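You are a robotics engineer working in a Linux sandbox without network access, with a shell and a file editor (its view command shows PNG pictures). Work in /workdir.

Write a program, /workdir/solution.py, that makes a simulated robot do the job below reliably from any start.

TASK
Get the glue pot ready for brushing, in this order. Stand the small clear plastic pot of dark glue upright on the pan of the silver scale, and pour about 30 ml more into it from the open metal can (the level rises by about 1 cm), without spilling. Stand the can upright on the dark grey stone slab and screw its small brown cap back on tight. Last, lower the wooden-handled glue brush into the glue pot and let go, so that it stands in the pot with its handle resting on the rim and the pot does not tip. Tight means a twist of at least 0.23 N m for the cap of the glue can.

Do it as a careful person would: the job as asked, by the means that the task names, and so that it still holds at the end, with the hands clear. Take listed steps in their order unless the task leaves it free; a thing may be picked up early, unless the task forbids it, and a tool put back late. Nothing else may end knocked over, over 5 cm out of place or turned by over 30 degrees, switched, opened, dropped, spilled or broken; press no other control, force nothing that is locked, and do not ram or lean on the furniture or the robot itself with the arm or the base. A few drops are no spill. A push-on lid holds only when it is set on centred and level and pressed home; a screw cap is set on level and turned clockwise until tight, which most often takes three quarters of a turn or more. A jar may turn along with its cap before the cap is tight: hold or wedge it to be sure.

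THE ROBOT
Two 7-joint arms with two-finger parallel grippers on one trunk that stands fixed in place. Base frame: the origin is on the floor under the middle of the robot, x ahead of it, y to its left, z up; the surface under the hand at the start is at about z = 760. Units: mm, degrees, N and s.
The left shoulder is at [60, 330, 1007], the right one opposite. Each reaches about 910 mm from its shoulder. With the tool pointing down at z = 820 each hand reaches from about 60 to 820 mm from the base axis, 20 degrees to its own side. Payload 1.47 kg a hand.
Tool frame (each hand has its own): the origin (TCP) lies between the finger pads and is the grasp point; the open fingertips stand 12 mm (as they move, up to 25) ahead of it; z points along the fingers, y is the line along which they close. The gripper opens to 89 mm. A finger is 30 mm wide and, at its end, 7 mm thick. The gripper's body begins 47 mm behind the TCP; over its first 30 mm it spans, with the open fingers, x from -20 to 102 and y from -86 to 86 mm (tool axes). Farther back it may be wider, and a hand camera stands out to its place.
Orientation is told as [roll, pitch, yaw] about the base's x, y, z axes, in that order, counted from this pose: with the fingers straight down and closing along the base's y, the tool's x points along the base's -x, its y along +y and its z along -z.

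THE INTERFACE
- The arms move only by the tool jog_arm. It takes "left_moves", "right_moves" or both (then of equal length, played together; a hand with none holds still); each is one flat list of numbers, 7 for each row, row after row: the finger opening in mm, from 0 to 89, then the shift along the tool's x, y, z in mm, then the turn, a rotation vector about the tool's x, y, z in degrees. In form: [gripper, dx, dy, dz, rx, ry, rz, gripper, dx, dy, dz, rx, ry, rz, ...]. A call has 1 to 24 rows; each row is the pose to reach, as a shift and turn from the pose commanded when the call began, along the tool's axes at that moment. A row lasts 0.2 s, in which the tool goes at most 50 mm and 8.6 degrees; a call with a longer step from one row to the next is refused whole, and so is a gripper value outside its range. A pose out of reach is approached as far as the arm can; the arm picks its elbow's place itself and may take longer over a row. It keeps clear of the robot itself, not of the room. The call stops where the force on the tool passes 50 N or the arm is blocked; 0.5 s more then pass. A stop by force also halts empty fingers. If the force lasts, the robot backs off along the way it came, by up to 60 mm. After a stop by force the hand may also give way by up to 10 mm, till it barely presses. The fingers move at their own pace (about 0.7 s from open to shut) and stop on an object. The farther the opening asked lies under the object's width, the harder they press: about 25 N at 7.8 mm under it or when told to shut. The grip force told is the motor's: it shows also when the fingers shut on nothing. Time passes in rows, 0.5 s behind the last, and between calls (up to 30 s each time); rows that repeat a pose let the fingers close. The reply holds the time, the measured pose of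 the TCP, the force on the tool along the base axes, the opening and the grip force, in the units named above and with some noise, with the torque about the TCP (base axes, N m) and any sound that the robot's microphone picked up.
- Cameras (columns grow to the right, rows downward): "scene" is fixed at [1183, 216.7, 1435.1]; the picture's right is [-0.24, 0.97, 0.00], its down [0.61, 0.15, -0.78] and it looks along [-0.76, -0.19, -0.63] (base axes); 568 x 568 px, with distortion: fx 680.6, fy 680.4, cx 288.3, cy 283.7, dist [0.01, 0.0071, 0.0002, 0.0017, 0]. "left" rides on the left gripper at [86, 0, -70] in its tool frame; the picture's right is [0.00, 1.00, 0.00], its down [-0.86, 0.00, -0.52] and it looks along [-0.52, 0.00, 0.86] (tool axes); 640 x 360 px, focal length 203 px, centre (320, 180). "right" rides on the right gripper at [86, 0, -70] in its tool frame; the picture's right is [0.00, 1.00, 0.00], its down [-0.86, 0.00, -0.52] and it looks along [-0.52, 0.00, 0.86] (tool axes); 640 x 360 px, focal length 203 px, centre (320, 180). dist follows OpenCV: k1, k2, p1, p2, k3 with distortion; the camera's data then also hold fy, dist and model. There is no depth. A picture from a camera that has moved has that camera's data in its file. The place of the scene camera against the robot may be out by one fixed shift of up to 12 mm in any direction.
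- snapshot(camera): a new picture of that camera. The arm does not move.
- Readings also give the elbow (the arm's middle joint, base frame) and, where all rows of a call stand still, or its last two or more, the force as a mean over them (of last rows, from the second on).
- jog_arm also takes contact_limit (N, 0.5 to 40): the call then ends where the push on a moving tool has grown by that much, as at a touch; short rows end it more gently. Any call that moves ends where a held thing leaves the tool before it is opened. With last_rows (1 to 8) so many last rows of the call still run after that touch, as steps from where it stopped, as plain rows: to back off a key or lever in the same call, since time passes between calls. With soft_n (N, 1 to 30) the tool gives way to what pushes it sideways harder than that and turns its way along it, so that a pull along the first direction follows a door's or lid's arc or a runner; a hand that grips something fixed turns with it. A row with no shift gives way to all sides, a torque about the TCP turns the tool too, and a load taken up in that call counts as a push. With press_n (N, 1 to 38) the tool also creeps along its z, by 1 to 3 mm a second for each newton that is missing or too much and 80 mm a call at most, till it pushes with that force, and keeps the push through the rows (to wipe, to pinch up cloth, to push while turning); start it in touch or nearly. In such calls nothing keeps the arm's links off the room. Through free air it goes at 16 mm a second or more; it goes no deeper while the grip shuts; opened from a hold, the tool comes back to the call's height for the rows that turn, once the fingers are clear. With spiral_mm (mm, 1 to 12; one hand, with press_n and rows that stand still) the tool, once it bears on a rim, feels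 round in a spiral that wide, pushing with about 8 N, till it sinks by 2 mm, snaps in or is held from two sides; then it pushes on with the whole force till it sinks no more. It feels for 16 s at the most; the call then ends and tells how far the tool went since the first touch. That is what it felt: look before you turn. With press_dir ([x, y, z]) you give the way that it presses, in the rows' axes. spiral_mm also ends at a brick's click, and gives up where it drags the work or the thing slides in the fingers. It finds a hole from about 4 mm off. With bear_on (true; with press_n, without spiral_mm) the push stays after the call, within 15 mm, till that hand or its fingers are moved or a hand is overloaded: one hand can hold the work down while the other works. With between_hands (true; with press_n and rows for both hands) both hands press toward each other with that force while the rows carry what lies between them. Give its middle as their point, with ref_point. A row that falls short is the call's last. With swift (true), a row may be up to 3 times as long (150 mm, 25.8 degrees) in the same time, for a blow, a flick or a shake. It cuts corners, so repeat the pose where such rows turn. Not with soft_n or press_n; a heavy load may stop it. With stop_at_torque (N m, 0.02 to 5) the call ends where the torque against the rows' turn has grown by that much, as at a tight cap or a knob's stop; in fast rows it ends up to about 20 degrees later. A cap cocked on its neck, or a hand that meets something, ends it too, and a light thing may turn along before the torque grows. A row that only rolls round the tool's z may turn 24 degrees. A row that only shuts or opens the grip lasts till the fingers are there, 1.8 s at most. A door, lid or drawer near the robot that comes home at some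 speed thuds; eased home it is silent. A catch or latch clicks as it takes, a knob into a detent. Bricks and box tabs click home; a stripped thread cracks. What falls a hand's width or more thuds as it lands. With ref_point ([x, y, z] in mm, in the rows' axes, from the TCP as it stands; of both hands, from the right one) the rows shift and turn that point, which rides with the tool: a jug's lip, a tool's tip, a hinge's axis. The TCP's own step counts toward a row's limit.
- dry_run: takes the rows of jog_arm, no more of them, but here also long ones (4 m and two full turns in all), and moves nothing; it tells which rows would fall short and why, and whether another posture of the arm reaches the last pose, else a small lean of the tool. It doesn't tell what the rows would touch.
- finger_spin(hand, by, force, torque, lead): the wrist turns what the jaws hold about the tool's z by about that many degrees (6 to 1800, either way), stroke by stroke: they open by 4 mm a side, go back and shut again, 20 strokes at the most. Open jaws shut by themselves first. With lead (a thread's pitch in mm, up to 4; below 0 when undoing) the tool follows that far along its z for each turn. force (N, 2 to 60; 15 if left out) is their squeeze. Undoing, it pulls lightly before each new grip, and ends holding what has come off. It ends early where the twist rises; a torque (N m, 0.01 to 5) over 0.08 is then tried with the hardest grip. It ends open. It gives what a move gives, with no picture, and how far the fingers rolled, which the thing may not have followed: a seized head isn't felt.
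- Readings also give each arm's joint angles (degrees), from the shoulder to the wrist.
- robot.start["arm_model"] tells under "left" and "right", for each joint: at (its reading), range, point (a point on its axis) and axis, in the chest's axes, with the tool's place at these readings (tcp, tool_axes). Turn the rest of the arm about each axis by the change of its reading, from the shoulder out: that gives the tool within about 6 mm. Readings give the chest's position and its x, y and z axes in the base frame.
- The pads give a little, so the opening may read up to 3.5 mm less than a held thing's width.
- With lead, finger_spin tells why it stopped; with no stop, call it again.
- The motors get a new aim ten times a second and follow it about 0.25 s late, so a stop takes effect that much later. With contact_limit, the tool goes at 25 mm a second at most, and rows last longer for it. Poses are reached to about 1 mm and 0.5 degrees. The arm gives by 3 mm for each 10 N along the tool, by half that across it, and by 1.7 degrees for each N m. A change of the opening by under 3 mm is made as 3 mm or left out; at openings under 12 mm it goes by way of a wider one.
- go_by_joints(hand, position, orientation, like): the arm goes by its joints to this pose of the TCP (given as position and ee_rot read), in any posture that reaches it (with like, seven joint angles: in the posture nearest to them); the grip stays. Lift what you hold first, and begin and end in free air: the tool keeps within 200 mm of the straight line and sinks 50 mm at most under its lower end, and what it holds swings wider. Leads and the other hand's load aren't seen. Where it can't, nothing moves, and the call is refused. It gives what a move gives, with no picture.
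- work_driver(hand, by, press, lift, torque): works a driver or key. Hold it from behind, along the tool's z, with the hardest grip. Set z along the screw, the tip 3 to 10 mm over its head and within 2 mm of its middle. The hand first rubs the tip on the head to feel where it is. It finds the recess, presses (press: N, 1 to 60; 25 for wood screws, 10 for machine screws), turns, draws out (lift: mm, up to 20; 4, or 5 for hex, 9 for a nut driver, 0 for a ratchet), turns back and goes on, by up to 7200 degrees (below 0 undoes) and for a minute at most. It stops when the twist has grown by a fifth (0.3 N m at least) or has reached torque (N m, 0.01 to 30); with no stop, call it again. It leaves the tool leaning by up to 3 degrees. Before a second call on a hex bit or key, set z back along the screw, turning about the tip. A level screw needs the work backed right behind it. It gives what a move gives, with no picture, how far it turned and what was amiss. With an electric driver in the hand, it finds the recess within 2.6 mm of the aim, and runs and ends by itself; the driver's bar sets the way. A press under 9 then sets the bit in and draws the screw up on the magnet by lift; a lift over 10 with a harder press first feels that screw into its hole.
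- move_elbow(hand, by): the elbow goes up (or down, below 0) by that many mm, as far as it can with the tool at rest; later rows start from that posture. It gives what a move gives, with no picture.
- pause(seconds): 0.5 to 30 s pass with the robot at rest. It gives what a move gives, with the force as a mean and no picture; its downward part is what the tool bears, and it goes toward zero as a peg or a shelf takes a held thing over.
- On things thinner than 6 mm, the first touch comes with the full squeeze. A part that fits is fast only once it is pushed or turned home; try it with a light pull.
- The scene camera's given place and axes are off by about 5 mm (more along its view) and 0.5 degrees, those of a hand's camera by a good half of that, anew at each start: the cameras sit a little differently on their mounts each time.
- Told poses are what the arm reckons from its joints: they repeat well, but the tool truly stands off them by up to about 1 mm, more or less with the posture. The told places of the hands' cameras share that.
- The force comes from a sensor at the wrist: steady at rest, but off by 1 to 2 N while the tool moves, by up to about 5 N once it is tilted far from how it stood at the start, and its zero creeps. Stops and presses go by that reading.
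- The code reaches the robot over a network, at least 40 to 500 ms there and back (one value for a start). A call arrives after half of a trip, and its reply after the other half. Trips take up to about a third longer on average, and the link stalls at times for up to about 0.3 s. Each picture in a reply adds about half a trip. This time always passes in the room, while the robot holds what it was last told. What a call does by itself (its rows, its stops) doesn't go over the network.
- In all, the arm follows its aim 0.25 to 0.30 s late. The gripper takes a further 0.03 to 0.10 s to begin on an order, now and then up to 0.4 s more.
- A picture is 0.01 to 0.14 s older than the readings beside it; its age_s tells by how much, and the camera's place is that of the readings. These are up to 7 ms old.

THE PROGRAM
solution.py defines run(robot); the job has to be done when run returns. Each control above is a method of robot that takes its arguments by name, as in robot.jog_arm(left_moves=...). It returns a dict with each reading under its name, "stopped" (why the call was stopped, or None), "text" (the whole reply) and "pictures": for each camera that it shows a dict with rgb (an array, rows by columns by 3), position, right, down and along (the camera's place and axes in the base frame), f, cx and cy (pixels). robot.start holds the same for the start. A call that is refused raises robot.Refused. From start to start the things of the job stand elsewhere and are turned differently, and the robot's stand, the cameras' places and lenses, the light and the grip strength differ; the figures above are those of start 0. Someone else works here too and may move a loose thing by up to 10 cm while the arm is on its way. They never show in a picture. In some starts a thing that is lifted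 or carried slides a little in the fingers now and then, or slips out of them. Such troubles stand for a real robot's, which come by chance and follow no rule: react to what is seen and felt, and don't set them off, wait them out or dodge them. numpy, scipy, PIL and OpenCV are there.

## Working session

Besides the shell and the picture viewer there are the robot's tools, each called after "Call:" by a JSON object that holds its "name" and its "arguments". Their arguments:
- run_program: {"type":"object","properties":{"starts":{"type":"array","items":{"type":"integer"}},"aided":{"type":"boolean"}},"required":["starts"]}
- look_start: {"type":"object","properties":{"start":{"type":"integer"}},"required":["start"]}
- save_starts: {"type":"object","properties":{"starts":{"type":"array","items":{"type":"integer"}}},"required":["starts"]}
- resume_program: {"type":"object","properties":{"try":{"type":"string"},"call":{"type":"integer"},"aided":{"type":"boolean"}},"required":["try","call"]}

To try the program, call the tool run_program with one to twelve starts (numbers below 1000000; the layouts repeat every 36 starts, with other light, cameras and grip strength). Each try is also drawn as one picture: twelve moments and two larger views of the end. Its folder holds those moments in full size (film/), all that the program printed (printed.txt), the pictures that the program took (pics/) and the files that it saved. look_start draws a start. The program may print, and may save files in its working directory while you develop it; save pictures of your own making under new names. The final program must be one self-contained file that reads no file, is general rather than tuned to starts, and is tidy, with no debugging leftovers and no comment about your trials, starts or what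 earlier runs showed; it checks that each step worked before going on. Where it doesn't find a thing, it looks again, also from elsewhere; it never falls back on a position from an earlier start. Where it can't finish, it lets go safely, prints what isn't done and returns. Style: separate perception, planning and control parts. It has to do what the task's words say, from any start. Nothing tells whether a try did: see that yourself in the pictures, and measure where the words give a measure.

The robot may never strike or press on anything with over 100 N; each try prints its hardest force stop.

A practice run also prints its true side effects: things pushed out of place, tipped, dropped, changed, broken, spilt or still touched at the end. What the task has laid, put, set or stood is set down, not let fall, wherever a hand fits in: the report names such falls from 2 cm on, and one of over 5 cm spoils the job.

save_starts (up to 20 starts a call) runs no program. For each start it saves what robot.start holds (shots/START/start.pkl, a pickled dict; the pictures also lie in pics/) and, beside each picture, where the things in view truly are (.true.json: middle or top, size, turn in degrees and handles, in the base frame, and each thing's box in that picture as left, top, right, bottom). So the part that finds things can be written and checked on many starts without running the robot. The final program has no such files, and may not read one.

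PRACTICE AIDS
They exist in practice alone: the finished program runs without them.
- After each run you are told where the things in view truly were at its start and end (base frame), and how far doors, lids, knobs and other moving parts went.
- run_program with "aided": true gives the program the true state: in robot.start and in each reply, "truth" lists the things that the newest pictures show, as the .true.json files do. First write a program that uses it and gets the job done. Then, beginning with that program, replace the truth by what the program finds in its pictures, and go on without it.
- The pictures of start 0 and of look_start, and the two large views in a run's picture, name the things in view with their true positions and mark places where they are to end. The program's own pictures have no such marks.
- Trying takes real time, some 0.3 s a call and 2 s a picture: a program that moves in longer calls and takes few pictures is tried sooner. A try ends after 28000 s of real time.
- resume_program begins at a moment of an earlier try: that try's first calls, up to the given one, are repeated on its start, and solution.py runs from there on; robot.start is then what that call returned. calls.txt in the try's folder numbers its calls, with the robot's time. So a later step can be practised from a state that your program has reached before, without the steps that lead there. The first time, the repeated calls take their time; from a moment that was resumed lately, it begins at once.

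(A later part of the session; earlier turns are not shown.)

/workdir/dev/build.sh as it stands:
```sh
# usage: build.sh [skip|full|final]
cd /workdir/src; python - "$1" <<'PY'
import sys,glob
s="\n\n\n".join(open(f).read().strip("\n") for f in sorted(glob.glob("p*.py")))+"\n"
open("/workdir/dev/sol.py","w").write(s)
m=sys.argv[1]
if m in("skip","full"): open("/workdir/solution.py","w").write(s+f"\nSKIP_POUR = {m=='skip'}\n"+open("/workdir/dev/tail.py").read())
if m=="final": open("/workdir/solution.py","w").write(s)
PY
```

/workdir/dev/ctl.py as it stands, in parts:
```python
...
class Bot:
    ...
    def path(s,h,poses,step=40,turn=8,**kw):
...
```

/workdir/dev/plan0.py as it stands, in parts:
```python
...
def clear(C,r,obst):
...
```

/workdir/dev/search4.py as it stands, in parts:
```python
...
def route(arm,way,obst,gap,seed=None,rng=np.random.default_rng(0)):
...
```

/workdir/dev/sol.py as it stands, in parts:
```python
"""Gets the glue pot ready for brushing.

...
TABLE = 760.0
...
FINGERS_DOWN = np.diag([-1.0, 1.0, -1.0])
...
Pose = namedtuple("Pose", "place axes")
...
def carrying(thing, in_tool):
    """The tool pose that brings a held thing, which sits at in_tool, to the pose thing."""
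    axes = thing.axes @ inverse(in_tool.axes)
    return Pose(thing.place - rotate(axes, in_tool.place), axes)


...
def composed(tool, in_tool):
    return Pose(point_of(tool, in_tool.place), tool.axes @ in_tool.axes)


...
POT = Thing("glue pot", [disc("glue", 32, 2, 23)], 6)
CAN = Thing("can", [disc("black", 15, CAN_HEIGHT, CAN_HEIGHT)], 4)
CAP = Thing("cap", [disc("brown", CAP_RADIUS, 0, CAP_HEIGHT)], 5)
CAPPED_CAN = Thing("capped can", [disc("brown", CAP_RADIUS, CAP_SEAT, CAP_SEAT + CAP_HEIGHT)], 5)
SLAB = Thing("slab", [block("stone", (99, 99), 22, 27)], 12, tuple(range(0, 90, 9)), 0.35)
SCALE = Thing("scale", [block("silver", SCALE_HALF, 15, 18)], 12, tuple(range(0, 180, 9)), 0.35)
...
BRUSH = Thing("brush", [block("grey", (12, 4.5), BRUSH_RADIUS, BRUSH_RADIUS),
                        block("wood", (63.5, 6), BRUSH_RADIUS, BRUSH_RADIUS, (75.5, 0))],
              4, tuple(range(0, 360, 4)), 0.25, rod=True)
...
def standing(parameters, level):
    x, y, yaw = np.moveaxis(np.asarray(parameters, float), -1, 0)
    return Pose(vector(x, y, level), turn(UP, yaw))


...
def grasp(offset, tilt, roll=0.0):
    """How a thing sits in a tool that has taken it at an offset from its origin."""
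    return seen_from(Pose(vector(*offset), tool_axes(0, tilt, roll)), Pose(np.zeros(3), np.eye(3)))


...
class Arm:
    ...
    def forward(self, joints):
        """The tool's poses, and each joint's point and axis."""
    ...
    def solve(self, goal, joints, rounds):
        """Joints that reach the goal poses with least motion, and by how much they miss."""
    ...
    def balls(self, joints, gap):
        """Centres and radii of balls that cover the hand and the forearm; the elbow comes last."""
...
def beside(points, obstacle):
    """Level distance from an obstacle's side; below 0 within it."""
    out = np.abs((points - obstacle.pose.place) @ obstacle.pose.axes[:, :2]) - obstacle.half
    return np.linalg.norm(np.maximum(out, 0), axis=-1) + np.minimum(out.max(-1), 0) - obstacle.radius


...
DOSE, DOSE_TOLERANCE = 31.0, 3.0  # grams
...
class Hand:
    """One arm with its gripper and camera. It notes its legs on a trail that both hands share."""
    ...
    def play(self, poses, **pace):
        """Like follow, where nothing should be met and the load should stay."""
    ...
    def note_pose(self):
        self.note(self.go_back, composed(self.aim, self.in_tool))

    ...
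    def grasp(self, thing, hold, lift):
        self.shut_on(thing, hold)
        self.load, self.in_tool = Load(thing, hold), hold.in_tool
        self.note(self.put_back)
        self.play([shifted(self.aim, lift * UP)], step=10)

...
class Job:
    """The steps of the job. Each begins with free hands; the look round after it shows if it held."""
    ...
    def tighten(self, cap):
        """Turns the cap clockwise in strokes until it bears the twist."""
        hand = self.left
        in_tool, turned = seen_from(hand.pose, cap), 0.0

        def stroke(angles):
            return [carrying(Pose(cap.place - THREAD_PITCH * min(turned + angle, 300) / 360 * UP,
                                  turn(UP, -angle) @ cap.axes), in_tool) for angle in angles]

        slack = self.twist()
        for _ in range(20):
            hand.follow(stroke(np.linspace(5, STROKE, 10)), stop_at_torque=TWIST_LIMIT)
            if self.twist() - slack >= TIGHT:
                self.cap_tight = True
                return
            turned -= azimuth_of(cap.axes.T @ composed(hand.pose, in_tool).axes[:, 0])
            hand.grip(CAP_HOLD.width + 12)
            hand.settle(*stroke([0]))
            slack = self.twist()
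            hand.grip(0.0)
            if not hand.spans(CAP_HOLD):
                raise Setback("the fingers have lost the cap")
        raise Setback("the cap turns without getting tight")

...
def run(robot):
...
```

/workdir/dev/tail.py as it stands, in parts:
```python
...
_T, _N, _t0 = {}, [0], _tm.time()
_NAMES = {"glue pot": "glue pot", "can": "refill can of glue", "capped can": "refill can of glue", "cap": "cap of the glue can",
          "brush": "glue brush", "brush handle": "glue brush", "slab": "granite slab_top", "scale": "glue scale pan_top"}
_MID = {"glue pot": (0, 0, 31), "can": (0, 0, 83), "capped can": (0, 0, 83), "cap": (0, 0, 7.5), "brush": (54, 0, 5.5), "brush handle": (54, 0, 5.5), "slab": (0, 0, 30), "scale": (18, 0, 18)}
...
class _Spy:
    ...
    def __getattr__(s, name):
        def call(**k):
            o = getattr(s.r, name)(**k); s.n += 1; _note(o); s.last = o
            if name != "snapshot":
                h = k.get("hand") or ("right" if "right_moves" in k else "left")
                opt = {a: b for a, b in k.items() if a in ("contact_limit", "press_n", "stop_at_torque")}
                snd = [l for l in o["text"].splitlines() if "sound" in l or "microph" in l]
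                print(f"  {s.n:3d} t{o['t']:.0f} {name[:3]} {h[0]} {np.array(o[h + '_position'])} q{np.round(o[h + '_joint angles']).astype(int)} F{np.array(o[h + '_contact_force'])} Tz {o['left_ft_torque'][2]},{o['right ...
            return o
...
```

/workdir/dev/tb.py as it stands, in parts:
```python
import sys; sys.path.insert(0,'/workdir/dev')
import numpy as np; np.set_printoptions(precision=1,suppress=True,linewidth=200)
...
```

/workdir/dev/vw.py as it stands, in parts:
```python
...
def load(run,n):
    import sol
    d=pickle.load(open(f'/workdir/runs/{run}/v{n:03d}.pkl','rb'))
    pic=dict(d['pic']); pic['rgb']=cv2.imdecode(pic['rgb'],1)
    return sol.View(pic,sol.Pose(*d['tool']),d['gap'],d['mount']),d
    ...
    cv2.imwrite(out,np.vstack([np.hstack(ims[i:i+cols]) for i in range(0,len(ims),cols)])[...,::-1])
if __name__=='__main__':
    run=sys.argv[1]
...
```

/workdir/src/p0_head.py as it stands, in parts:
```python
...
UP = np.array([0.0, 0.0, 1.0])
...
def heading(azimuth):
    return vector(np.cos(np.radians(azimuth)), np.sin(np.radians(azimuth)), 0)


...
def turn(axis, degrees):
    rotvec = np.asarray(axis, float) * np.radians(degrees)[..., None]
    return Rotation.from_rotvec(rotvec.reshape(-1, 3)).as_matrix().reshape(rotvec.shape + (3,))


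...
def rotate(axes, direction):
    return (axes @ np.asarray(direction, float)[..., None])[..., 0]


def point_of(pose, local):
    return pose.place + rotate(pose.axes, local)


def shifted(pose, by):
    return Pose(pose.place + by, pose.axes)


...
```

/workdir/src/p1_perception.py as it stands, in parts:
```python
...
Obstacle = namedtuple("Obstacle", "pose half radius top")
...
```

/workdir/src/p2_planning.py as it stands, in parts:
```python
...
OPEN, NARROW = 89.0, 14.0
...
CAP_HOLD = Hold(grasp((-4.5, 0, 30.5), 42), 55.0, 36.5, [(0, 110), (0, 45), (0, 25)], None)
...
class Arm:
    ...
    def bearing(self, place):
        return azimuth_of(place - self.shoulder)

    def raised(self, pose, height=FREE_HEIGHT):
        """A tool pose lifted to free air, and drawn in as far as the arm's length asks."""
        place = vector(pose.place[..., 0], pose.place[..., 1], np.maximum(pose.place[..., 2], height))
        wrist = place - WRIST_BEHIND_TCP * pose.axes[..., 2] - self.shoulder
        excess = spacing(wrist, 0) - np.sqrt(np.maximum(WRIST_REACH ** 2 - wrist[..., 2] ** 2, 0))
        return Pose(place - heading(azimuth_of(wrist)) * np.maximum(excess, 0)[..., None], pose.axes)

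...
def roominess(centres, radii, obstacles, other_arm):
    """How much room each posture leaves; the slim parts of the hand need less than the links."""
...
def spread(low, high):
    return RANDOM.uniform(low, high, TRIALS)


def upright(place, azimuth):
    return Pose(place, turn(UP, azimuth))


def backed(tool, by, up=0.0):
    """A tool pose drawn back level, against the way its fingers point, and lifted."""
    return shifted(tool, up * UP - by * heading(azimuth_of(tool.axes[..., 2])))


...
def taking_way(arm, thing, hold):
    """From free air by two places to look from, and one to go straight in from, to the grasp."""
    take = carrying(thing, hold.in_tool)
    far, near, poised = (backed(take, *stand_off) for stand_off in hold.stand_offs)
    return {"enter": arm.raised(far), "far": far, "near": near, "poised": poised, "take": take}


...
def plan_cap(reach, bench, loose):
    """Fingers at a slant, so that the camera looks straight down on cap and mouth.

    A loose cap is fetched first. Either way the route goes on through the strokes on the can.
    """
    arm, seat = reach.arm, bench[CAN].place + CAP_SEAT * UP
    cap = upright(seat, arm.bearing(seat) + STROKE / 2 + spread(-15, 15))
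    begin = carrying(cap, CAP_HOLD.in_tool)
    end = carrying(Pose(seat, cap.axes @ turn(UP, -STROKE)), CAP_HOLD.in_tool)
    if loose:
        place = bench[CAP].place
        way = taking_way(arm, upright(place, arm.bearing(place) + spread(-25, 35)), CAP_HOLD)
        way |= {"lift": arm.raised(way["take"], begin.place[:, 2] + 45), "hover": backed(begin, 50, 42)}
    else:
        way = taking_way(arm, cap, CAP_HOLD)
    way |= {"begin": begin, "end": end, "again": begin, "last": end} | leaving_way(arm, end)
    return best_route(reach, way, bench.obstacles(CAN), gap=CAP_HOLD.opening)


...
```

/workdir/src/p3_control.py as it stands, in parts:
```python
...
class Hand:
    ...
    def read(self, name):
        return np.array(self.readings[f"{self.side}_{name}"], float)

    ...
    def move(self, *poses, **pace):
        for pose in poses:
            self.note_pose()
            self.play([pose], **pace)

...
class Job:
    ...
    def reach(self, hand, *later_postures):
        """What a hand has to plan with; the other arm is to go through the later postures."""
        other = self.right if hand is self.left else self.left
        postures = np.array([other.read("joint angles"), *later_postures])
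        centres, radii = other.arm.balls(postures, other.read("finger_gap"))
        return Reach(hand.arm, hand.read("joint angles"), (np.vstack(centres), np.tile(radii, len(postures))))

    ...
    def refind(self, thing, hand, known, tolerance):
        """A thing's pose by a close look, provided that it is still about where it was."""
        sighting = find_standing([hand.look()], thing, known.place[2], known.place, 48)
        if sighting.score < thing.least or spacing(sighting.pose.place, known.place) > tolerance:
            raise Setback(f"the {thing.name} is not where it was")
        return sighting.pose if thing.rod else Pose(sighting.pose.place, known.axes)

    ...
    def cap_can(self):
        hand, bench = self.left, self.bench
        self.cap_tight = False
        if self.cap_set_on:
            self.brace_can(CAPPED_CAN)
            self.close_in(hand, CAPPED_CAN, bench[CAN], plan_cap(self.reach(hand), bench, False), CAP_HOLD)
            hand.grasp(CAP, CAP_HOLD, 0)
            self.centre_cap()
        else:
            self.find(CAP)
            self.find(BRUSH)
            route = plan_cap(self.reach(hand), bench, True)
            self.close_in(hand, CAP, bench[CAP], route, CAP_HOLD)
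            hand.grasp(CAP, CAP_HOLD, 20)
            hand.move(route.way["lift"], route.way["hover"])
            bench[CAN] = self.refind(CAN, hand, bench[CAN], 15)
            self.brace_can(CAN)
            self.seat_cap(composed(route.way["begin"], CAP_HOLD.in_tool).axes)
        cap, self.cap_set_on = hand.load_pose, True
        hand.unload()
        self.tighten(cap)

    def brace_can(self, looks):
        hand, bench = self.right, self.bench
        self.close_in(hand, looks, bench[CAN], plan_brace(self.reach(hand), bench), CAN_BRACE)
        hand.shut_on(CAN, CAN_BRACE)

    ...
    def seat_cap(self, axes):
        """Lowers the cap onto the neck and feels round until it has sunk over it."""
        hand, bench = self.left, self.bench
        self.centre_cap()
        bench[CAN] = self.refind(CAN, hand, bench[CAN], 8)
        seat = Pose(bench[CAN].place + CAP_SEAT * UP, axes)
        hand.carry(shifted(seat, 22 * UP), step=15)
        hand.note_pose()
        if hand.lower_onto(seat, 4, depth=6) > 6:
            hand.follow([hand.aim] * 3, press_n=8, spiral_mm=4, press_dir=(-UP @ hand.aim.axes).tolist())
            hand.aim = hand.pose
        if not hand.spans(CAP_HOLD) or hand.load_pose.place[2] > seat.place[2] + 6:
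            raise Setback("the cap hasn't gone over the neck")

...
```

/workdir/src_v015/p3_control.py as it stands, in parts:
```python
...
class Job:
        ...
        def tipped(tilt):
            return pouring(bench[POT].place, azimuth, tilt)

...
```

```bash
cd /workdir; cat > dev/mock.py <<'E'
"""Kinematic stand-in for the simulator: checks planning and clearances on all layouts."""
import sys,pickle,json,glob,time; sys.path.insert(0,'/workdir/dev')
import numpy as np; np.set_printoptions(precision=0,suppress=True,linewidth=220)
import sol; from sol import *
def truth(s):
    T={}
    for f in sorted(glob.glob(f'/workdir/shots/{s}/pics/*.true.json')):
        t=json.load(open(f)); t=t if isinstance(t,list) else t['things']
        for x in t: T[x['name']+('_top' if 'top' in x else '')]=x
    c=lambda k: np.array(T[k].get('centre') or T[k]['top'],float)[:2]
    P=lambda xy,yaw=0: standing([*xy,yaw],TABLE)
    return {POT:P(c('glue pot')),CAN:P(c('refill can of glue')),CAP:P(c('cap of the glue can')),SLAB:P(c('granite slab_top'),T['granite slab_top']['yaw']),
            SCALE:P(c('glue scale pan_top')-[18,0]),BRUSH:P(c('glue brush')-[54,0])}
class Mock:
    class Refused(Exception): pass
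    def __init__(s,n):
        s.start=pickle.load(open(f'/workdir/shots/{n}/start.pkl','rb')); s.W=truth(n); s.log={}; s.tag='start'; s.t=0; s.strokes=0
        s.H={h:Hand(None,h,dict(s.start),[]) for h in('left','right')}
        s.q={h:np.array(s.start[h+'_joint angles']) for h in s.H}; s.gap={h:89. for h in s.H}; s.width={h:0 for h in s.H}
        s.cmd={h:s.pose(h) for h in s.H}
    def pose(s,h): t=s.H[h].arm.forward(s.q[h][None])[0]; return Pose(t.place[0],t.axes[0])
    def check(s,h):
        (a,ra),(b,rb)=(s.H[k].arm.balls(s.q[k][None],s.gap[k]) for k in('left','right'))
        d=(np.linalg.norm(a[0][:,None]-b[0],axis=-1)-ra[:,None]-rb).min()
        c,r=(a,ra) if h=='left' else (b,rb); arm=s.H[h].arm
        tab=(c[0,:,2]-r-TABLE)[r>=20].min(); mg=np.minimum(s.q[h]-arm.low,arm.high-s.q[h]).min()
        e=s.log.setdefault(s.tag,[999,999,999]); e[:]=np.minimum(e,[d,tab,mg])
    def reply(s,stopped=None):
        o={'stopped':stopped}
        for h in s.H:
            p=s.pose(h); o|={h+'_position':p.place,h+'_ee_rot':Rotation.from_matrix(p.axes@FINGERS_DOWN).as_euler('xyz',degrees=True),h+'_finger_gap':s.gap[h],h+'_joint angles':s.q[h],h+'_mean force':[0,0,-4.25*(s.gap[h]<86)],h+'_ft_torque':[0,0,(0.3 if h=='right' else -0.3)*(s.strokes==6)]}
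        return o
    def pause(s,seconds): s.t+=seconds; return s.reply()
    def go_by_joints(s,hand,position,orientation,like):
        g=Pose(np.array(position),Rotation.from_euler('xyz',orientation,degrees=True).as_matrix()@FINGERS_DOWN); q0=s.q[hand]
        q1=s.H[hand].arm.solve(g,np.array([like]),10)[0][0]
        for f in np.linspace(0,1,20): s.q[hand]=q0+f*(q1-q0); s.check(hand)
        s.cmd[hand]=g; s.t+=1+np.abs(q1-q0).max()/30; return s.reply()
    def jog_arm(s,left_moves=None,right_moves=None,**opt):
        h='left' if left_moves else 'right'; rows=np.reshape(left_moves or right_moves,(-1,7)); c=s.cmd[h]
        st=np.diff(np.vstack([np.zeros(7),rows]),axis=0); assert len(rows)<=24 and np.linalg.norm(st[:,1:4],axis=1).max()<=50
        for r in rows:
            s.cmd[h]=composed(c,Pose(r[1:4],Rotation.from_rotvec(r[4:],degrees=True).as_matrix()))
            s.gap[h]=max(r[0],s.width[h]); s.q[h]=s.H[h].arm.solve(s.cmd[h],s.q[h][None],6)[0][0]; s.check(h)
        s.strokes+='stop_at_torque' in opt; s.t+=0.2*len(rows)+0.8
        return s.reply()
M=None
Hand.look=lambda s:None; Hand.calibrate_camera=lambda s:None; Hand.check_load=lambda s,*a:None; Job.confirm=lambda s,t:None
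Job.refind=lambda s,thing,hand,known,tol:known
def _lower(s,pose,force,depth=10): s.play([carrying(pose,s.in_tool)],step=4); return 0.
Hand.lower_onto=_lower
_shut=Hand.shut_on
def shut(s,thing,hold): M.width[s.side]=hold.width; _shut(s,thing,hold)
Hand.shut_on=shut
_grip=Hand.grip
def grip(s,o):
    if o>0 and M.strokes in(0,6): M.width[s.side]=0
    _grip(s,o)
Hand.grip=grip
def sight(s,thing,search):
    s.vantages,v=itertools.tee(s.vantages); next(v); return s.bench[CAN] if thing is CAPPED_CAN else s.bench[POT]
Job.sight=sight
def find(s,thing): s.sight(thing,None) if s.bench.get(POT) else None; s.bench.setdefault(thing,M.W[thing])
Job.find=find
_G=[106]
def weigh(s): _G[0]+=6; return _G[0]
Job.weigh_pot=weigh
def dose(s,tipped,dosing):
    s.left.note_pose()
    for t in (80,95,108,100): s.left.play([carrying(tipped(t),s.left.in_tool)],step=15,spin=2.7)
    s.poured=DOSE
Job.dose=dose
_ns=Job.next_step
def ns(s):
    r=_ns(s); M.tag=r.__name__ if r else 'end'; return r
Job.next_step=ns
_br=sol.best_route; rooms=[]
def br(*a,**k): r=_br(*a,**k); rooms.append((sys._getframe(1).f_code.co_name[5:],r.room)); return r
sol.best_route=br
_pc=sol.plan_can
def pc(*a): r=_pc(*a); rooms.append(('az',r[1].azimuth)); return r
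sol.plan_can=pc
if __name__=='__main__':
  warnings.simplefilter('ignore')
  for n in eval(sys.argv[1]):
    M=Mock(n); rooms.clear(); t0=time.time(); run(M)
    print(n,f't{M.t:.0f}',' '.join(f'{k[-5:]}{np.array(v)}' for k,v in M.log.items() if k not in('start','end')),'|',' '.join(f'{k} {r:.0f}' for k,r in rooms if k!='rest' or r<30),f'{time.time()-t0:.0f}s',flush=True)
E
(OMP_NUM_THREADS=1 python dev/mock.py "range(0,36,2)" > /tmp/m0.txt 2>&1 &); OMP_NUM_THREADS=1 python dev/mock.py "range(1,36,2)" > /tmp/m1.txt 2>&1; sleep 5; cat /tmp/m0.txt /tmp/m1.txt | grep -v "^Done"
```

```text
0 t248 d_pot[397.  83.  25.] op_up[53. 10. 20.] p_can[12. 35. 25.] brush[152.  72.  25.] | pot 49 can 14 az 0 reading 47 setting 50 cap 42 brace -4 brush 46 dip 50 10s
Setback: no way for the arm with room enough.
Setback: no way for the arm with room enough.
Setback: no way for the arm with room enough.
Setback: no way for the arm with room enough.
Setback: no way for the arm with room enough.
Setback: no way for the arm with room enough.
Setback: no way for the arm with room enough.
2 t532 d_pot[357.  83.  25.] op_up[29. 43. 20.] p_can[13. 35. 14.] brush[119.  60.  25.] | pot 49 can 14 az 24 reading 47 setting 50 cap 44 cap 44 cap 43 cap 41 cap 42 cap 43 cap 40 cap 43 brace 8 brush 48 dip 50 32s
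Setback: no way for the arm with room enough.
4 t295 d_pot[367.  83.  25.] op_up[46. 43. 19.] p_can[ 6. 35. 25.] brush[140.  71.  25.] | pot 49 can 14 az 18 reading 47 setting 50 cap 44 cap 44 brace 1 brush 46 dip 50 16s
6 t248 d_pot[281.  83.  25.] op_up[29. 10. 22.] p_can[ 2. 35. 25.] brush[217.  72.  25.] | pot 49 can 14 az -1 reading 47 setting 50 cap 42 brace -4 brush 46 dip 50 11s
Setback: no way for the arm with room enough.
Setback: no way for the arm with room enough.
Setback: no way for the arm with room enough.
Setback: no way for the arm with room enough.
Setback: no way for the arm with room enough.
Setback: no way for the arm with room enough.
Setback: no way for the arm with room enough.
Setback: no way for the arm with room enough.
Setback: no way for the arm with room enough.
8 t612 d_pot[348.  83.  25.] op_up[25. 43. 25.] p_can[14. 35. 25.] brush[172.  71.  25.] | pot 48 can 14 az 24 reading 47 setting 50 cap 45 cap 44 cap 43 cap 44 cap 43 cap 42 cap 42 cap 41 cap 42 cap 43 brace 10 brush 46 dip 50 36s
Setback: no way for the arm with room enough.
Setback: no way for the arm with room enough.
Setback: no way for the arm with room enough.
Setback: no way for the arm with room enough.
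Setback: no way for the arm with room enough.
10 t455 d_pot[286.  83.  23.] op_up[35. 43. 21.] p_can[ 2. 35. 13.] brush[129.  71.  25.] | pot 46 can 14 az 16 reading 47 setting 50 cap 45 cap 45 cap 42 cap 43 cap 42 cap 43 brace -9 brush 44 dip 46 20s
Setback: no way for the arm with room enough.
Setback: no way for the arm with room enough.
Setback: no way for the arm with room enough.
Setback: no way for the arm with room enough.
Setback: no way for the arm with room enough.
Setback: no way for the arm with room enough.
Setback: no way for the arm with room enough.
Setback: no way for the arm with room enough.
Setback: no way for the arm with room enough.
Setback: no way for the arm with room enough.
Setback: no way for the arm with room enough.
Setback: no way for the arm with room enough.
Setback: no way for the arm with room enough.
Not done: screw the cap on tight; stand the brush in the pot
12 t659 d_pot[253.  83.  25.] op_up[29. 43. 11.] p_can[36. 45. 25.] | pot 48 can 14 az 10 reading 47 setting 50 cap 43 cap 41 cap 41 cap 43 cap 42 cap 42 cap 43 cap 43 cap 42 cap 42 cap 42 cap 43 cap 42 38s
Setback: no way for the arm with room enough.
Setback: no way for the arm with room enough.
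Setback: no way for the arm with room enough.
Setback: no way for the arm with room enough.
14 t411 d_pot[466.  83.  25.] op_up[38. 43. 13.] p_can[ 6. 35. 14.] brush[179.  71.  25.] | pot 49 can 14 az 11 reading 47 setting 50 cap 44 cap 44 cap 44 cap 44 cap 43 brace -2 brush 43 dip 45 18s
Setback: no way for the arm with room enough.
16 t289 d_pot[361.  83.  25.] op_up[46. 43. 16.] p_can[-5. 35. 25.] brush[172.  71.  25.] | pot 48 can 14 az 11 reading 47 setting 50 cap 36 cap 32 brace -5 brush 46 dip 50 15s
18 t250 d_pot[348.  83.  25.] op_up[57.  9. 19.] p_can[24. 35. 25.] brush[150.  71.  25.] | pot 30 can 13 az 6 reading 47 setting 50 cap 40 brace 25 brush 46 dip 50 14s
Setback: no way for the arm with room enough.
20 t294 d_pot[219.  83.  25.] op_up[51. 43. 11.] p_can[-4. 35.  7.] brush[220.  71.  25.] | pot 47 can 14 az 4 reading 47 setting 44 cap 36 cap 37 brace -6 brush 46 dip 50 16s
22 t248 d_pot[278.  83.  25.] op_up[39.  9. 19.] p_can[ 2. 35. 25.] brush[223.  71.  25.] | pot 48 can 13 az -0 reading 47 setting 50 cap 43 brace -6 brush 46 dip 50 13s
Setback: no way for the arm with room enough.
Setback: no way for the arm with room enough.
Setback: no way for the arm with room enough.
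24 t381 d_pot[335.  83.  25.] op_up[41. 43. 17.] p_can[ 2. 35.  7.] brush[201.  71.  25.] | pot 49 can 14 az 23 reading 47 setting 50 cap 43 cap 45 cap 43 cap 44 brace -10 brush 45 dip 50 21s
Setback: no way for the arm with room enough.
Setback: no way for the arm with room enough.
Setback: no way for the arm with room enough.
26 t378 d_pot[315.  83.  25.] op_up[44. 43. 25.] p_can[ 7. 35. 21.] brush[144.  71.  25.] | pot 47 can 14 az 19 reading 47 setting 50 cap 44 cap 43 cap 43 cap 43 brace -5 brush 46 dip 50 17s
Setback: no way for the arm with room enough.
Setback: no way for the arm with room enough.
28 t333 d_pot[276.  83.  23.] op_up[31. 43. 16.] p_can[ 8. 35. 25.] brush[204.  72.  25.] | pot 46 can 14 az 10 reading 47 setting 50 cap 42 cap 42 cap 43 brace -9 brush 46 dip 50 15s
Setback: no way for the arm with room enough.
Setback: no way for the arm with room enough.
Setback: no way for the arm with room enough.
Setback: no way for the arm with room enough.
30 t415 d_pot[364.  83.  25.] op_up[25. 43. 18.] p_can[ 4. 35. 25.] brush[154.  71.  25.] | pot 49 can 14 az 23 reading 47 setting 50 cap 43 cap 43 cap 44 cap 44 cap 42 brace -7 brush 46 dip 50 22s
Setback: no way for the arm with room enough.
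Setback: no way for the arm with room enough.
Setback: no way for the arm with room enough.
Setback: no way for the arm with room enough.
Setback: no way for the arm with room enough.
Setback: no way for the arm with room enough.
Setback: no way for the arm with room enough.
Setback: no way for the arm with room enough.
1 t577 d_pot[348.  83.  25.] op_up[51. 43. 19.] p_can[-2. -9. 11.] brush[258.  72.  25.] | pot 49 can 14 az 16 reading 47 setting 50 cap 43 cap 45 cap 43 cap 43 cap 42 cap 41 cap 44 cap 43 cap 42 brace -9 brush 47 dip 50 35s
Setback: no way for the arm with room enough.
3 t292 d_pot[400.  83.  25.] op_up[37. 43. 25.] p_can[11. 35. 25.] brush[231.  71.  25.] | pot 49 can 14 az 19 reading 47 setting 50 cap 43 cap 43 brace 15 brush 46 dip 50 15s
Setback: no way for the arm with room enough.
Setback: no way for the arm with room enough.
Setback: no way for the arm with room enough.
Setback: no way for the arm with room enough.
Setback: no way for the arm with room enough.
Setback: no way for the arm with room enough.
5 t492 d_pot[402.  83.  25.] op_up[36. 43. 17.] p_can[14. 35. 24.] brush[151.  72.  25.] | pot 49 can 14 az 16 reading 47 setting 50 cap 44 cap 44 cap 45 cap 43 cap 45 cap 45 cap 43 brace -10 brush 46 dip 50 31s
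Setback: no way for the arm with room enough.
7 t293 d_pot[316.  83.  25.] op_up[32. 43. 19.] p_can[ 4. 35. 25.] brush[178.  71.  25.] | pot 48 can 14 az 18 reading 47 setting 50 cap 45 cap 43 brace -5 brush 46 dip 50 16s
Setback: no way for the arm with room enough.
Setback: no way for the arm with room enough.
Setback: no way for the arm with room enough.
9 t382 d_pot[303.  83.  25.] op_up[47. 43. 25.] p_can[ 8. 35.  0.] brush[165.  58.  25.] | pot 46 can 14 az 13 reading 47 setting 50 cap 37 cap 37 cap 36 cap 33 brace -10 brush 46 dip 50 19s
11 t257 d_pot[268.  83.  25.] op_up[39. 43. 20.] p_can[ 9. 35. 19.] brush[194.  71.  25.] | pot 45 can 14 az 16 reading 47 setting 50 cap 43 brace -1 brush 44 dip 43 10s
Setback: no way for the arm with room enough.
13 t295 d_pot[258.  83.  25.] op_up[32. 43. 12.] p_can[ 6. 35.  9.] brush[172.  71.  25.] | pot 47 can 14 az 12 reading 47 setting 50 cap 34 cap 34 brace -2 brush 46 dip 50 15s
Setback: no way for the arm with room enough.
Setback: no way for the arm with room enough.
Setback: no way for the arm with room enough.
15 t369 d_pot[384.  83.  25.] op_up[43. 43. 23.] p_can[11. 35. 25.] brush[225.  71.  25.] | pot 49 can 14 az 24 reading 47 setting 50 cap 43 cap 42 cap 42 cap 41 brace 2 brush 2 dip 50 19s
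17 t255 d_pot[384.  83.  25.] op_up[37. 43. 17.] p_can[ 9. 35.  3.] brush[138.  71.  25.] | pot 49 can 14 az 23 reading 47 setting 50 cap 43 brace 6 brush 46 dip 50 11s
Setback: no way for the arm with room enough.
Setback: no way for the arm with room enough.
Setback: no way for the arm with room enough.
Setback: no way for the arm with room enough.
Setback: no way for the arm with room enough.
Setback: no way for the arm with room enough.
Setback: no way for the arm with room enough.
Setback: no way for the arm with room enough.
Setback: no way for the arm with room enough.
Setback: no way for the arm with room enough.
Setback: no way for the arm with room enough.
Setback: no way for the arm with room enough.
Setback: no way for the arm with room enough.
Not done: screw the cap on tight; stand the brush in the pot
19 t634 d_pot[262.  83.  25.] op_up[45. 43. 23.] p_can[38. 45. 25.] | pot 48 can 14 az 20 reading 47 setting 46 cap 43 cap 43 cap 43 cap 43 cap 43 cap 43 cap 42 cap 42 cap 43 cap 42 cap 43 cap 43 cap 43 38s
Setback: no way for the arm with room enough.
21 t294 d_pot[317.  83.  25.] op_up[43. 43. 21.] p_can[ 3. 35. 22.] brush[93. 71. 25.] | pot 48 can 14 az 15 reading 47 setting 50 cap 43 cap 43 brace -9 brush 46 dip 50 15s
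Setback: no way for the arm with room enough.
Setback: no way for the arm with room enough.
23 t325 d_pot[307.  83.  23.] op_up[49. 43. 17.] p_can[ 8. 35. 25.] brush[193.  58.  25.] | pot 41 can 14 az 11 reading 47 setting 50 cap 37 cap 36 cap 37 brace 3 brush 46 dip 50 18s
25 t253 d_pot[295.  83.  25.] op_up[26. 43. 21.] p_can[15. 35. 25.] brush[184.  72.  25.] | pot 48 can 14 az 23 reading 47 setting 50 cap 43 brace -9 brush 46 dip 50 12s
Setback: no way for the arm with room enough.
Setback: no way for the arm with room enough.
Setback: no way for the arm with room enough.
Setback: no way for the arm with room enough.
27 t406 d_pot[268.  83.  25.] op_up[56. 43. 25.] p_can[ 6. 35. 23.] brush[228.  71.  25.] | pot 48 can 14 az 13 reading 47 setting 50 cap 42 cap 41 cap 41 cap 41 cap 41 brace 6 brush 46 dip 50 21s
29 t258 d_pot[256.  83.  25.] op_up[36. 43. 17.] p_can[14. 35. 25.] brush[223.  71.  25.] | pot 48 can 14 az 11 reading 47 setting 50 cap 43 brace 14 brush 46 dip 50 11s
31 t252 d_pot[363.  83.  25.] op_up[46. 43. 25.] p_can[14. 35. 25.] brush[181.  71.  25.] | pot 49 can 14 az 19 reading 47 setting 50 cap 43 brace 19 brush 46 dip 50 13s
33 t265 d_pot[348.  83.  25.] op_up[34. 43. 25.] p_can[14. 35.  4.] brush[192.  71.  25.] | pot 49 can 14 az 15 reading 47 setting 50 cap 36 brace 2 brush 46 dip 50 10s
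Setback: no way for the arm with room enough.
35 t293 d_pot[377.  83.  25.] op_up[33. 43. 12.] p_can[18. 35. 14.] brush[154.  71.  25.] | pot 49 can 14 az 21 reading 47 setting 50 cap 45 cap 44 brace 19 brush 46 dip 50 12s
```

```bash
cd /workdir; python - <<'E'
p='src/p2_planning.py'; s=open(p).read()
old=s[s.index("    if loose:\n        place = bench[CAP]"):s.index('    else:\n        way = taking_way(arm, cap, CAP_HOLD)')]
new='''    if loose:
        place, hover = bench[CAP].place, backed(begin, 50, 42)
        way = taking_way(arm, upright(place, arm.bearing(place) + spread(-25, 35)), CAP_HOLD)
        way |= {"lift": arm.raised(way["take"], hover.place[:, 2]),
                "aside": shifted(hover, 170 * heading(arm.bearing(seat) + 110) + 20 * UP), "hover": hover}
'''
s=s.replace(old,new); open(p,'w').write(s)
p='src/p3_control.py'; s=open(p).read()
s=s.replace('''            hand.move(route.way["lift"], route.way["hover"])
            bench[CAN] = self.refind(CAN, hand, bench[CAN], 15)
            self.brace_can(CAN)
''','''            hand.move(route.way["lift"], route.way["aside"])
            self.brace_can(CAN)
            hand.move(route.way["hover"])
''').replace("bench[CAN] = self.refind(CAN, hand, bench[CAN], 8)","bench[CAN] = self.refind(CAN, hand, bench[CAN], 15)")
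open(p,'w').write(s)
E
sh dev/build.sh skip; cat > dev/legs.py <<'E'
from mock import *
import mock
names=['tip']*4+['knuckle']*2+['link']*2+['body']*2+['body2']*2+['back','cam','w140','w185','wr','wr','fa1','fa2','fa3','elbow']
def br(reach,way,obst,*a,**k):
    r=mock._br(reach,way,obst,*a,**k)
    if sys._getframe(1).f_code.co_name==sys.argv[2]:
        for n,q in r.postures.items():
            c,rad=reach.arm.balls(q[None],k.get('gap',OPEN))
            rm=[roominess(c[:,[i]],rad[[i]],obst,reach.other_arm)[0] for i in range(len(rad))]; i=np.argmin(rm)
            print(str(n).ljust(7),q,names[i],round(rm[i]),c[0,i],'elbow',c[0,-1])
    return r
sol.best_route=br
warnings.simplefilter('ignore')
for n in eval(sys.argv[1]):
    M=mock.M=Mock(n); run(M)
E
cd dev; python legs.py "[0,2]" plan_can
```

```text
enter   [ 88.  10.  -8. 134.  81. -63. -37.] wr 227 [ 122.   -5. 1035.] elbow [  71.  226. 1286.]
far     [ 87.  33.  -8. 138.  69. -67.  -8.] wr 89 [133.  36. 897.] elbow [  79.  128. 1225.]
near    [ 83.  43. -10. 132.  62. -66.  -1.] wr 44 [175.  35. 852.] elbow [  99.   94. 1184.]
poised  [ 82.  48. -10. 130.  62. -67.   1.] wr 22 [159. -30. 830.] elbow [ 102.   82. 1167.]
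take    [ 79.  50. -13. 124.  57. -63.  -0.] wr 22 [224.  24. 830.] elbow [ 122.   80. 1157.]
lift    [ 83.  27. -16. 128.  65. -56. -21.] wr 155 [215.  -4. 963.] elbow [  97.  156. 1246.]
0       [ 33.  19. -44. 150. -14. -61.  17.] wr 156 [342. 353. 964.] elbow [ 188.  290. 1273.]
1       [ 28.  38. -38. 146.  -9. -75.  23.] wr 79 [342. 362. 887.] elbow [ 262.  260. 1214.]
2       [ 49.  52. -44. 145.  18. -72. -11.] knuckle 14 [579. 300. 849.] elbow [ 254.  162. 1158.]
3       [ 56.  65. -51. 143.  28. -72. -30.] wr 19 [352. 321. 827.] elbow [ 248.  120. 1102.]
4       [ 66.  78. -58. 142.  38. -69. -53.] wr 14 [359. 328. 822.] elbow [ 219.   81. 1039.]
5       [ 49.  52. -44. 145.  18. -72. -11.] knuckle 14 [579. 300. 849.] elbow [ 254.  162. 1158.]
6       [ 27.  37. -38. 146.  -9. -75.  23.] wr 79 [342. 361. 887.] elbow [ 262.  261. 1214.]
7       [ 33.  19. -45. 150. -14. -62.  17.] wr 156 [342. 353. 964.] elbow [ 188.  289. 1272.]
over    [ 55.  39. -31. 113.  12. -40.  13.] wr 151 [476. 144. 980.] elbow [ 208.  167. 1207.]
put     [ 51.  55. -27. 108.  14. -49.  17.] wr 46 [454.  86. 854.] elbow [ 246.  137. 1136.]
clear   [ 56.  46. -28. 124.  15. -56.  16.] wr 64 [389. 103. 872.] elbow [ 214.  142. 1179.]
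leave   [ 66.  20. -36. 128.  19. -37.   1.] wr 231 [ 404.  149. 1041.] elbow [ 145.  214. 1268.]
Done: the pot has had 31 g of glue.
enter   [ -3. -16.  62. 134. -93.  40. 127.] w140 224 [ 285.  -47. 1086.] elbow [   4.  281. 1296.]
far     [   2.   25.   67.  138. -119.   79.  141.] w140 140 [285. -47. 946.] elbow [ 202.  277. 1264.]
near    [   7.   37.   57.  133. -130.   82.  142.] w140 92 [325. -53. 898.] elbow [ 250.  261. 1226.]
poised  [  10.   40.   54.  133. -132.   84.  143.] w140 70 [325. -53. 876.] elbow [ 262.  253. 1212.]
take    [   8.   43.   51.  126. -136.   79.  140.] w140 70 [374. -60. 876.] elbow [ 275.  257. 1200.]
lift    [  -5.   22.   65.  126. -120.   64.  130.] w140 210 [ 374.  -60. 1016.] elbow [ 193.  295. 1271.]
0       [ -35.  -15.   48.  146. -123.   37.  151.] w140 180 [ 437.  251. 1016.] elbow [  50.  275. 1300.]
1       [ -36.    4.   53.  149. -130.   57.  155.] tip 115 [584. 262. 895.] elbow [ 128.  328. 1297.]
2       [ -22.   23.   50.  142. -119.   83.  105.] knuckle 14 [565. 235. 849.] elbow [ 209.  347. 1264.]
3       [ -16.   26.   45.  141. -119.   93.   79.] link 67 [517. 236. 819.] elbow [ 225.  338. 1255.]
4       [  -8.   27.   40.  140. -120.  102.   46.] cam 67 [557. 165. 876.] elbow [ 233.  320. 1249.]
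5       [ -22.   23.   50.  142. -119.   83.  105.] knuckle 14 [565. 235. 849.] elbow [ 209.  347. 1264.]
6       [ -39.    4.   55.  149. -130.   57.  155.] tip 115 [584. 262. 895.] elbow [ 128.  329. 1297.]
7       [ -41.  -16.   53.  146. -123.   35.  152.] w140 180 [ 437.  251. 1016.] elbow [  48.  265. 1297.]
over    [ -10.   47.   58.   97. -140.   46.  115.] w140 182 [ 577.  -23. 1016.] elbow [ 297.  328. 1188.]
put     [  -6.   57.   52.   97. -153.   53.  124.] w140 74 [577. -23. 906.] elbow [ 327.  317. 1137.]
clear   [ -12.   47.   56.  114. -150.   59.  129.] w140 116 [512.  -8. 924.] elbow [ 299.  335. 1184.]
leave   [ -22.   30.   68.  110. -129.   45.  116.] w140 264 [ 512.   -8. 1086.] elbow [ 230.  346. 1251.]
Done: the pot has had 31 g of glue.
```

```bash
cd /workdir/dev; cat > pc.py <<'E'
from mock import *
M=Mock(0); arm=M.H['left'].arm; pot=np.array([608,258,778.])
ob=Obstacle(Pose(pot+62*UP,np.eye(3)),(0,0),34,840)
pan=Obstacle(Pose(pot,np.eye(3)),(200,200),0,778)
def dist(P,o):
    a,b=beside(P,o),P[...,2]-o.top
    return np.hypot(np.maximum(a,0),np.maximum(b,0))+np.minimum(np.maximum(a,b),0)
z=np.arange(0,167,2.); r=np.interp(z,[122,150],[43,16]); can=np.concatenate([heading(a)*r[:,None]+z[:,None]*UP for a in range(0,360,10)])
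def pouring2(pot,azimuth,tilt,H,A):
    lip=pot+(62+np.interp(tilt,*H))*UP+np.interp(tilt,*A)*heading(azimuth+90)
    axes=turn(heading(azimuth),tilt)@turn(UP,azimuth)
    return Pose(lip-rotate(axes,[0,-16,166]),axes)
for H,A in [(([0,30,45,60,75,90,110],[150,125,92,70,55,36,30]),([0,30,45],[90,35,10])),
            (([0,30,45,60,75,90,110],[160,140,112,84,58,36,30]),([0,30,45,60],[90,45,22,10]))]:
  print(H,A)
  for t in (0,15,30,38,45,52,60,68,75,82,90,100,110):
    c=pouring2(pot,10,t,H,A); o=f'{t:4d} can {dist(point_of(c,can),ob).min():4.0f} pan {dist(point_of(c,can),pan).min():4.0f} hand'
    for sl in (0,20,35):
        tool=carrying(c,grasp((-5,0,80+sl),75)); q=arm.solve(tool,np.array([[-16,26,45,141,-119,93,79.]]),40)[0]
        b,rad=arm.balls(q,85); o+=f' {(dist(b[0],ob)-rad)[:16].min():4.0f}/{(dist(b[0],pan)-rad)[:16].min():3.0f}'
    print(o)
E
python pc.py
```

```text
([0, 30, 45, 60, 75, 90, 110], [150, 125, 92, 70, 55, 36, 30]) ([0, 30, 45], [90, 35, 10])
   0 can   29 pan   46 hand   53/ 89   72/109   86/124
  15 can   36 pan   32 hand   37/ 84   52/103   66/118
  30 can   36 pan   30 hand   27/ 82   39/ 99   50/112
  38 can   29 pan   22 hand   13/ 66   23/ 82   34/ 94
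  45 can   21 pan   18 hand    4/ 51    9/ 65   19/ 76
  52 can   23 pan   20 hand    9/ 43    5/ 55   11/ 64
  60 can   22 pan   26 hand   18/ 34    5/ 44    3/ 52
  68 can   22 pan   37 hand   26/ 31   10/ 39    3/ 44
  75 can   21 pan   48 hand   33/ 30   16/ 35    5/ 39
  82 can   21 pan   58 hand   39/ 28   20/ 30    8/ 33
  90 can   20 pan   71 hand   41/ 27   25/ 27   12/ 27
 100 can   25 pan   76 hand   35/ 36   31/ 33   17/ 30
 110 can   29 pan   82 hand   29/ 47   30/ 41   22/ 35
([0, 30, 45, 60, 75, 90, 110], [160, 140, 112, 84, 58, 36, 30]) ([0, 30, 45, 60], [90, 45, 22, 10])
   0 can   29 pan   56 hand   62/ 99   81/119   96/134
  15 can   44 pan   45 hand   50/ 96   66/116   79/130
  30 can   53 pan   45 hand   44/ 97   56/114   67/127
  38 can   49 pan   40 hand   33/ 84   43/100   53/112
  45 can   44 pan   38 hand   25/ 71   31/ 85   40/ 96
  52 can   40 pan   37 hand   21/ 60   22/ 72   28/ 81
  60 can   34 pan   40 hand   20/ 48   14/ 58   16/ 66
  68 can   29 pan   45 hand   27/ 39   14/ 47    9/ 52
  75 can   24 pan   51 hand   33/ 33   16/ 38    6/ 42
  82 can   22 pan   60 hand   39/ 29   21/ 32    8/ 34
  90 can   20 pan   71 hand   41/ 27   25/ 27   12/ 27
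 100 can   25 pan   76 hand   35/ 36   31/ 33   17/ 30
 110 can   29 pan   82 hand   29/ 47   30/ 41   22/ 35
```

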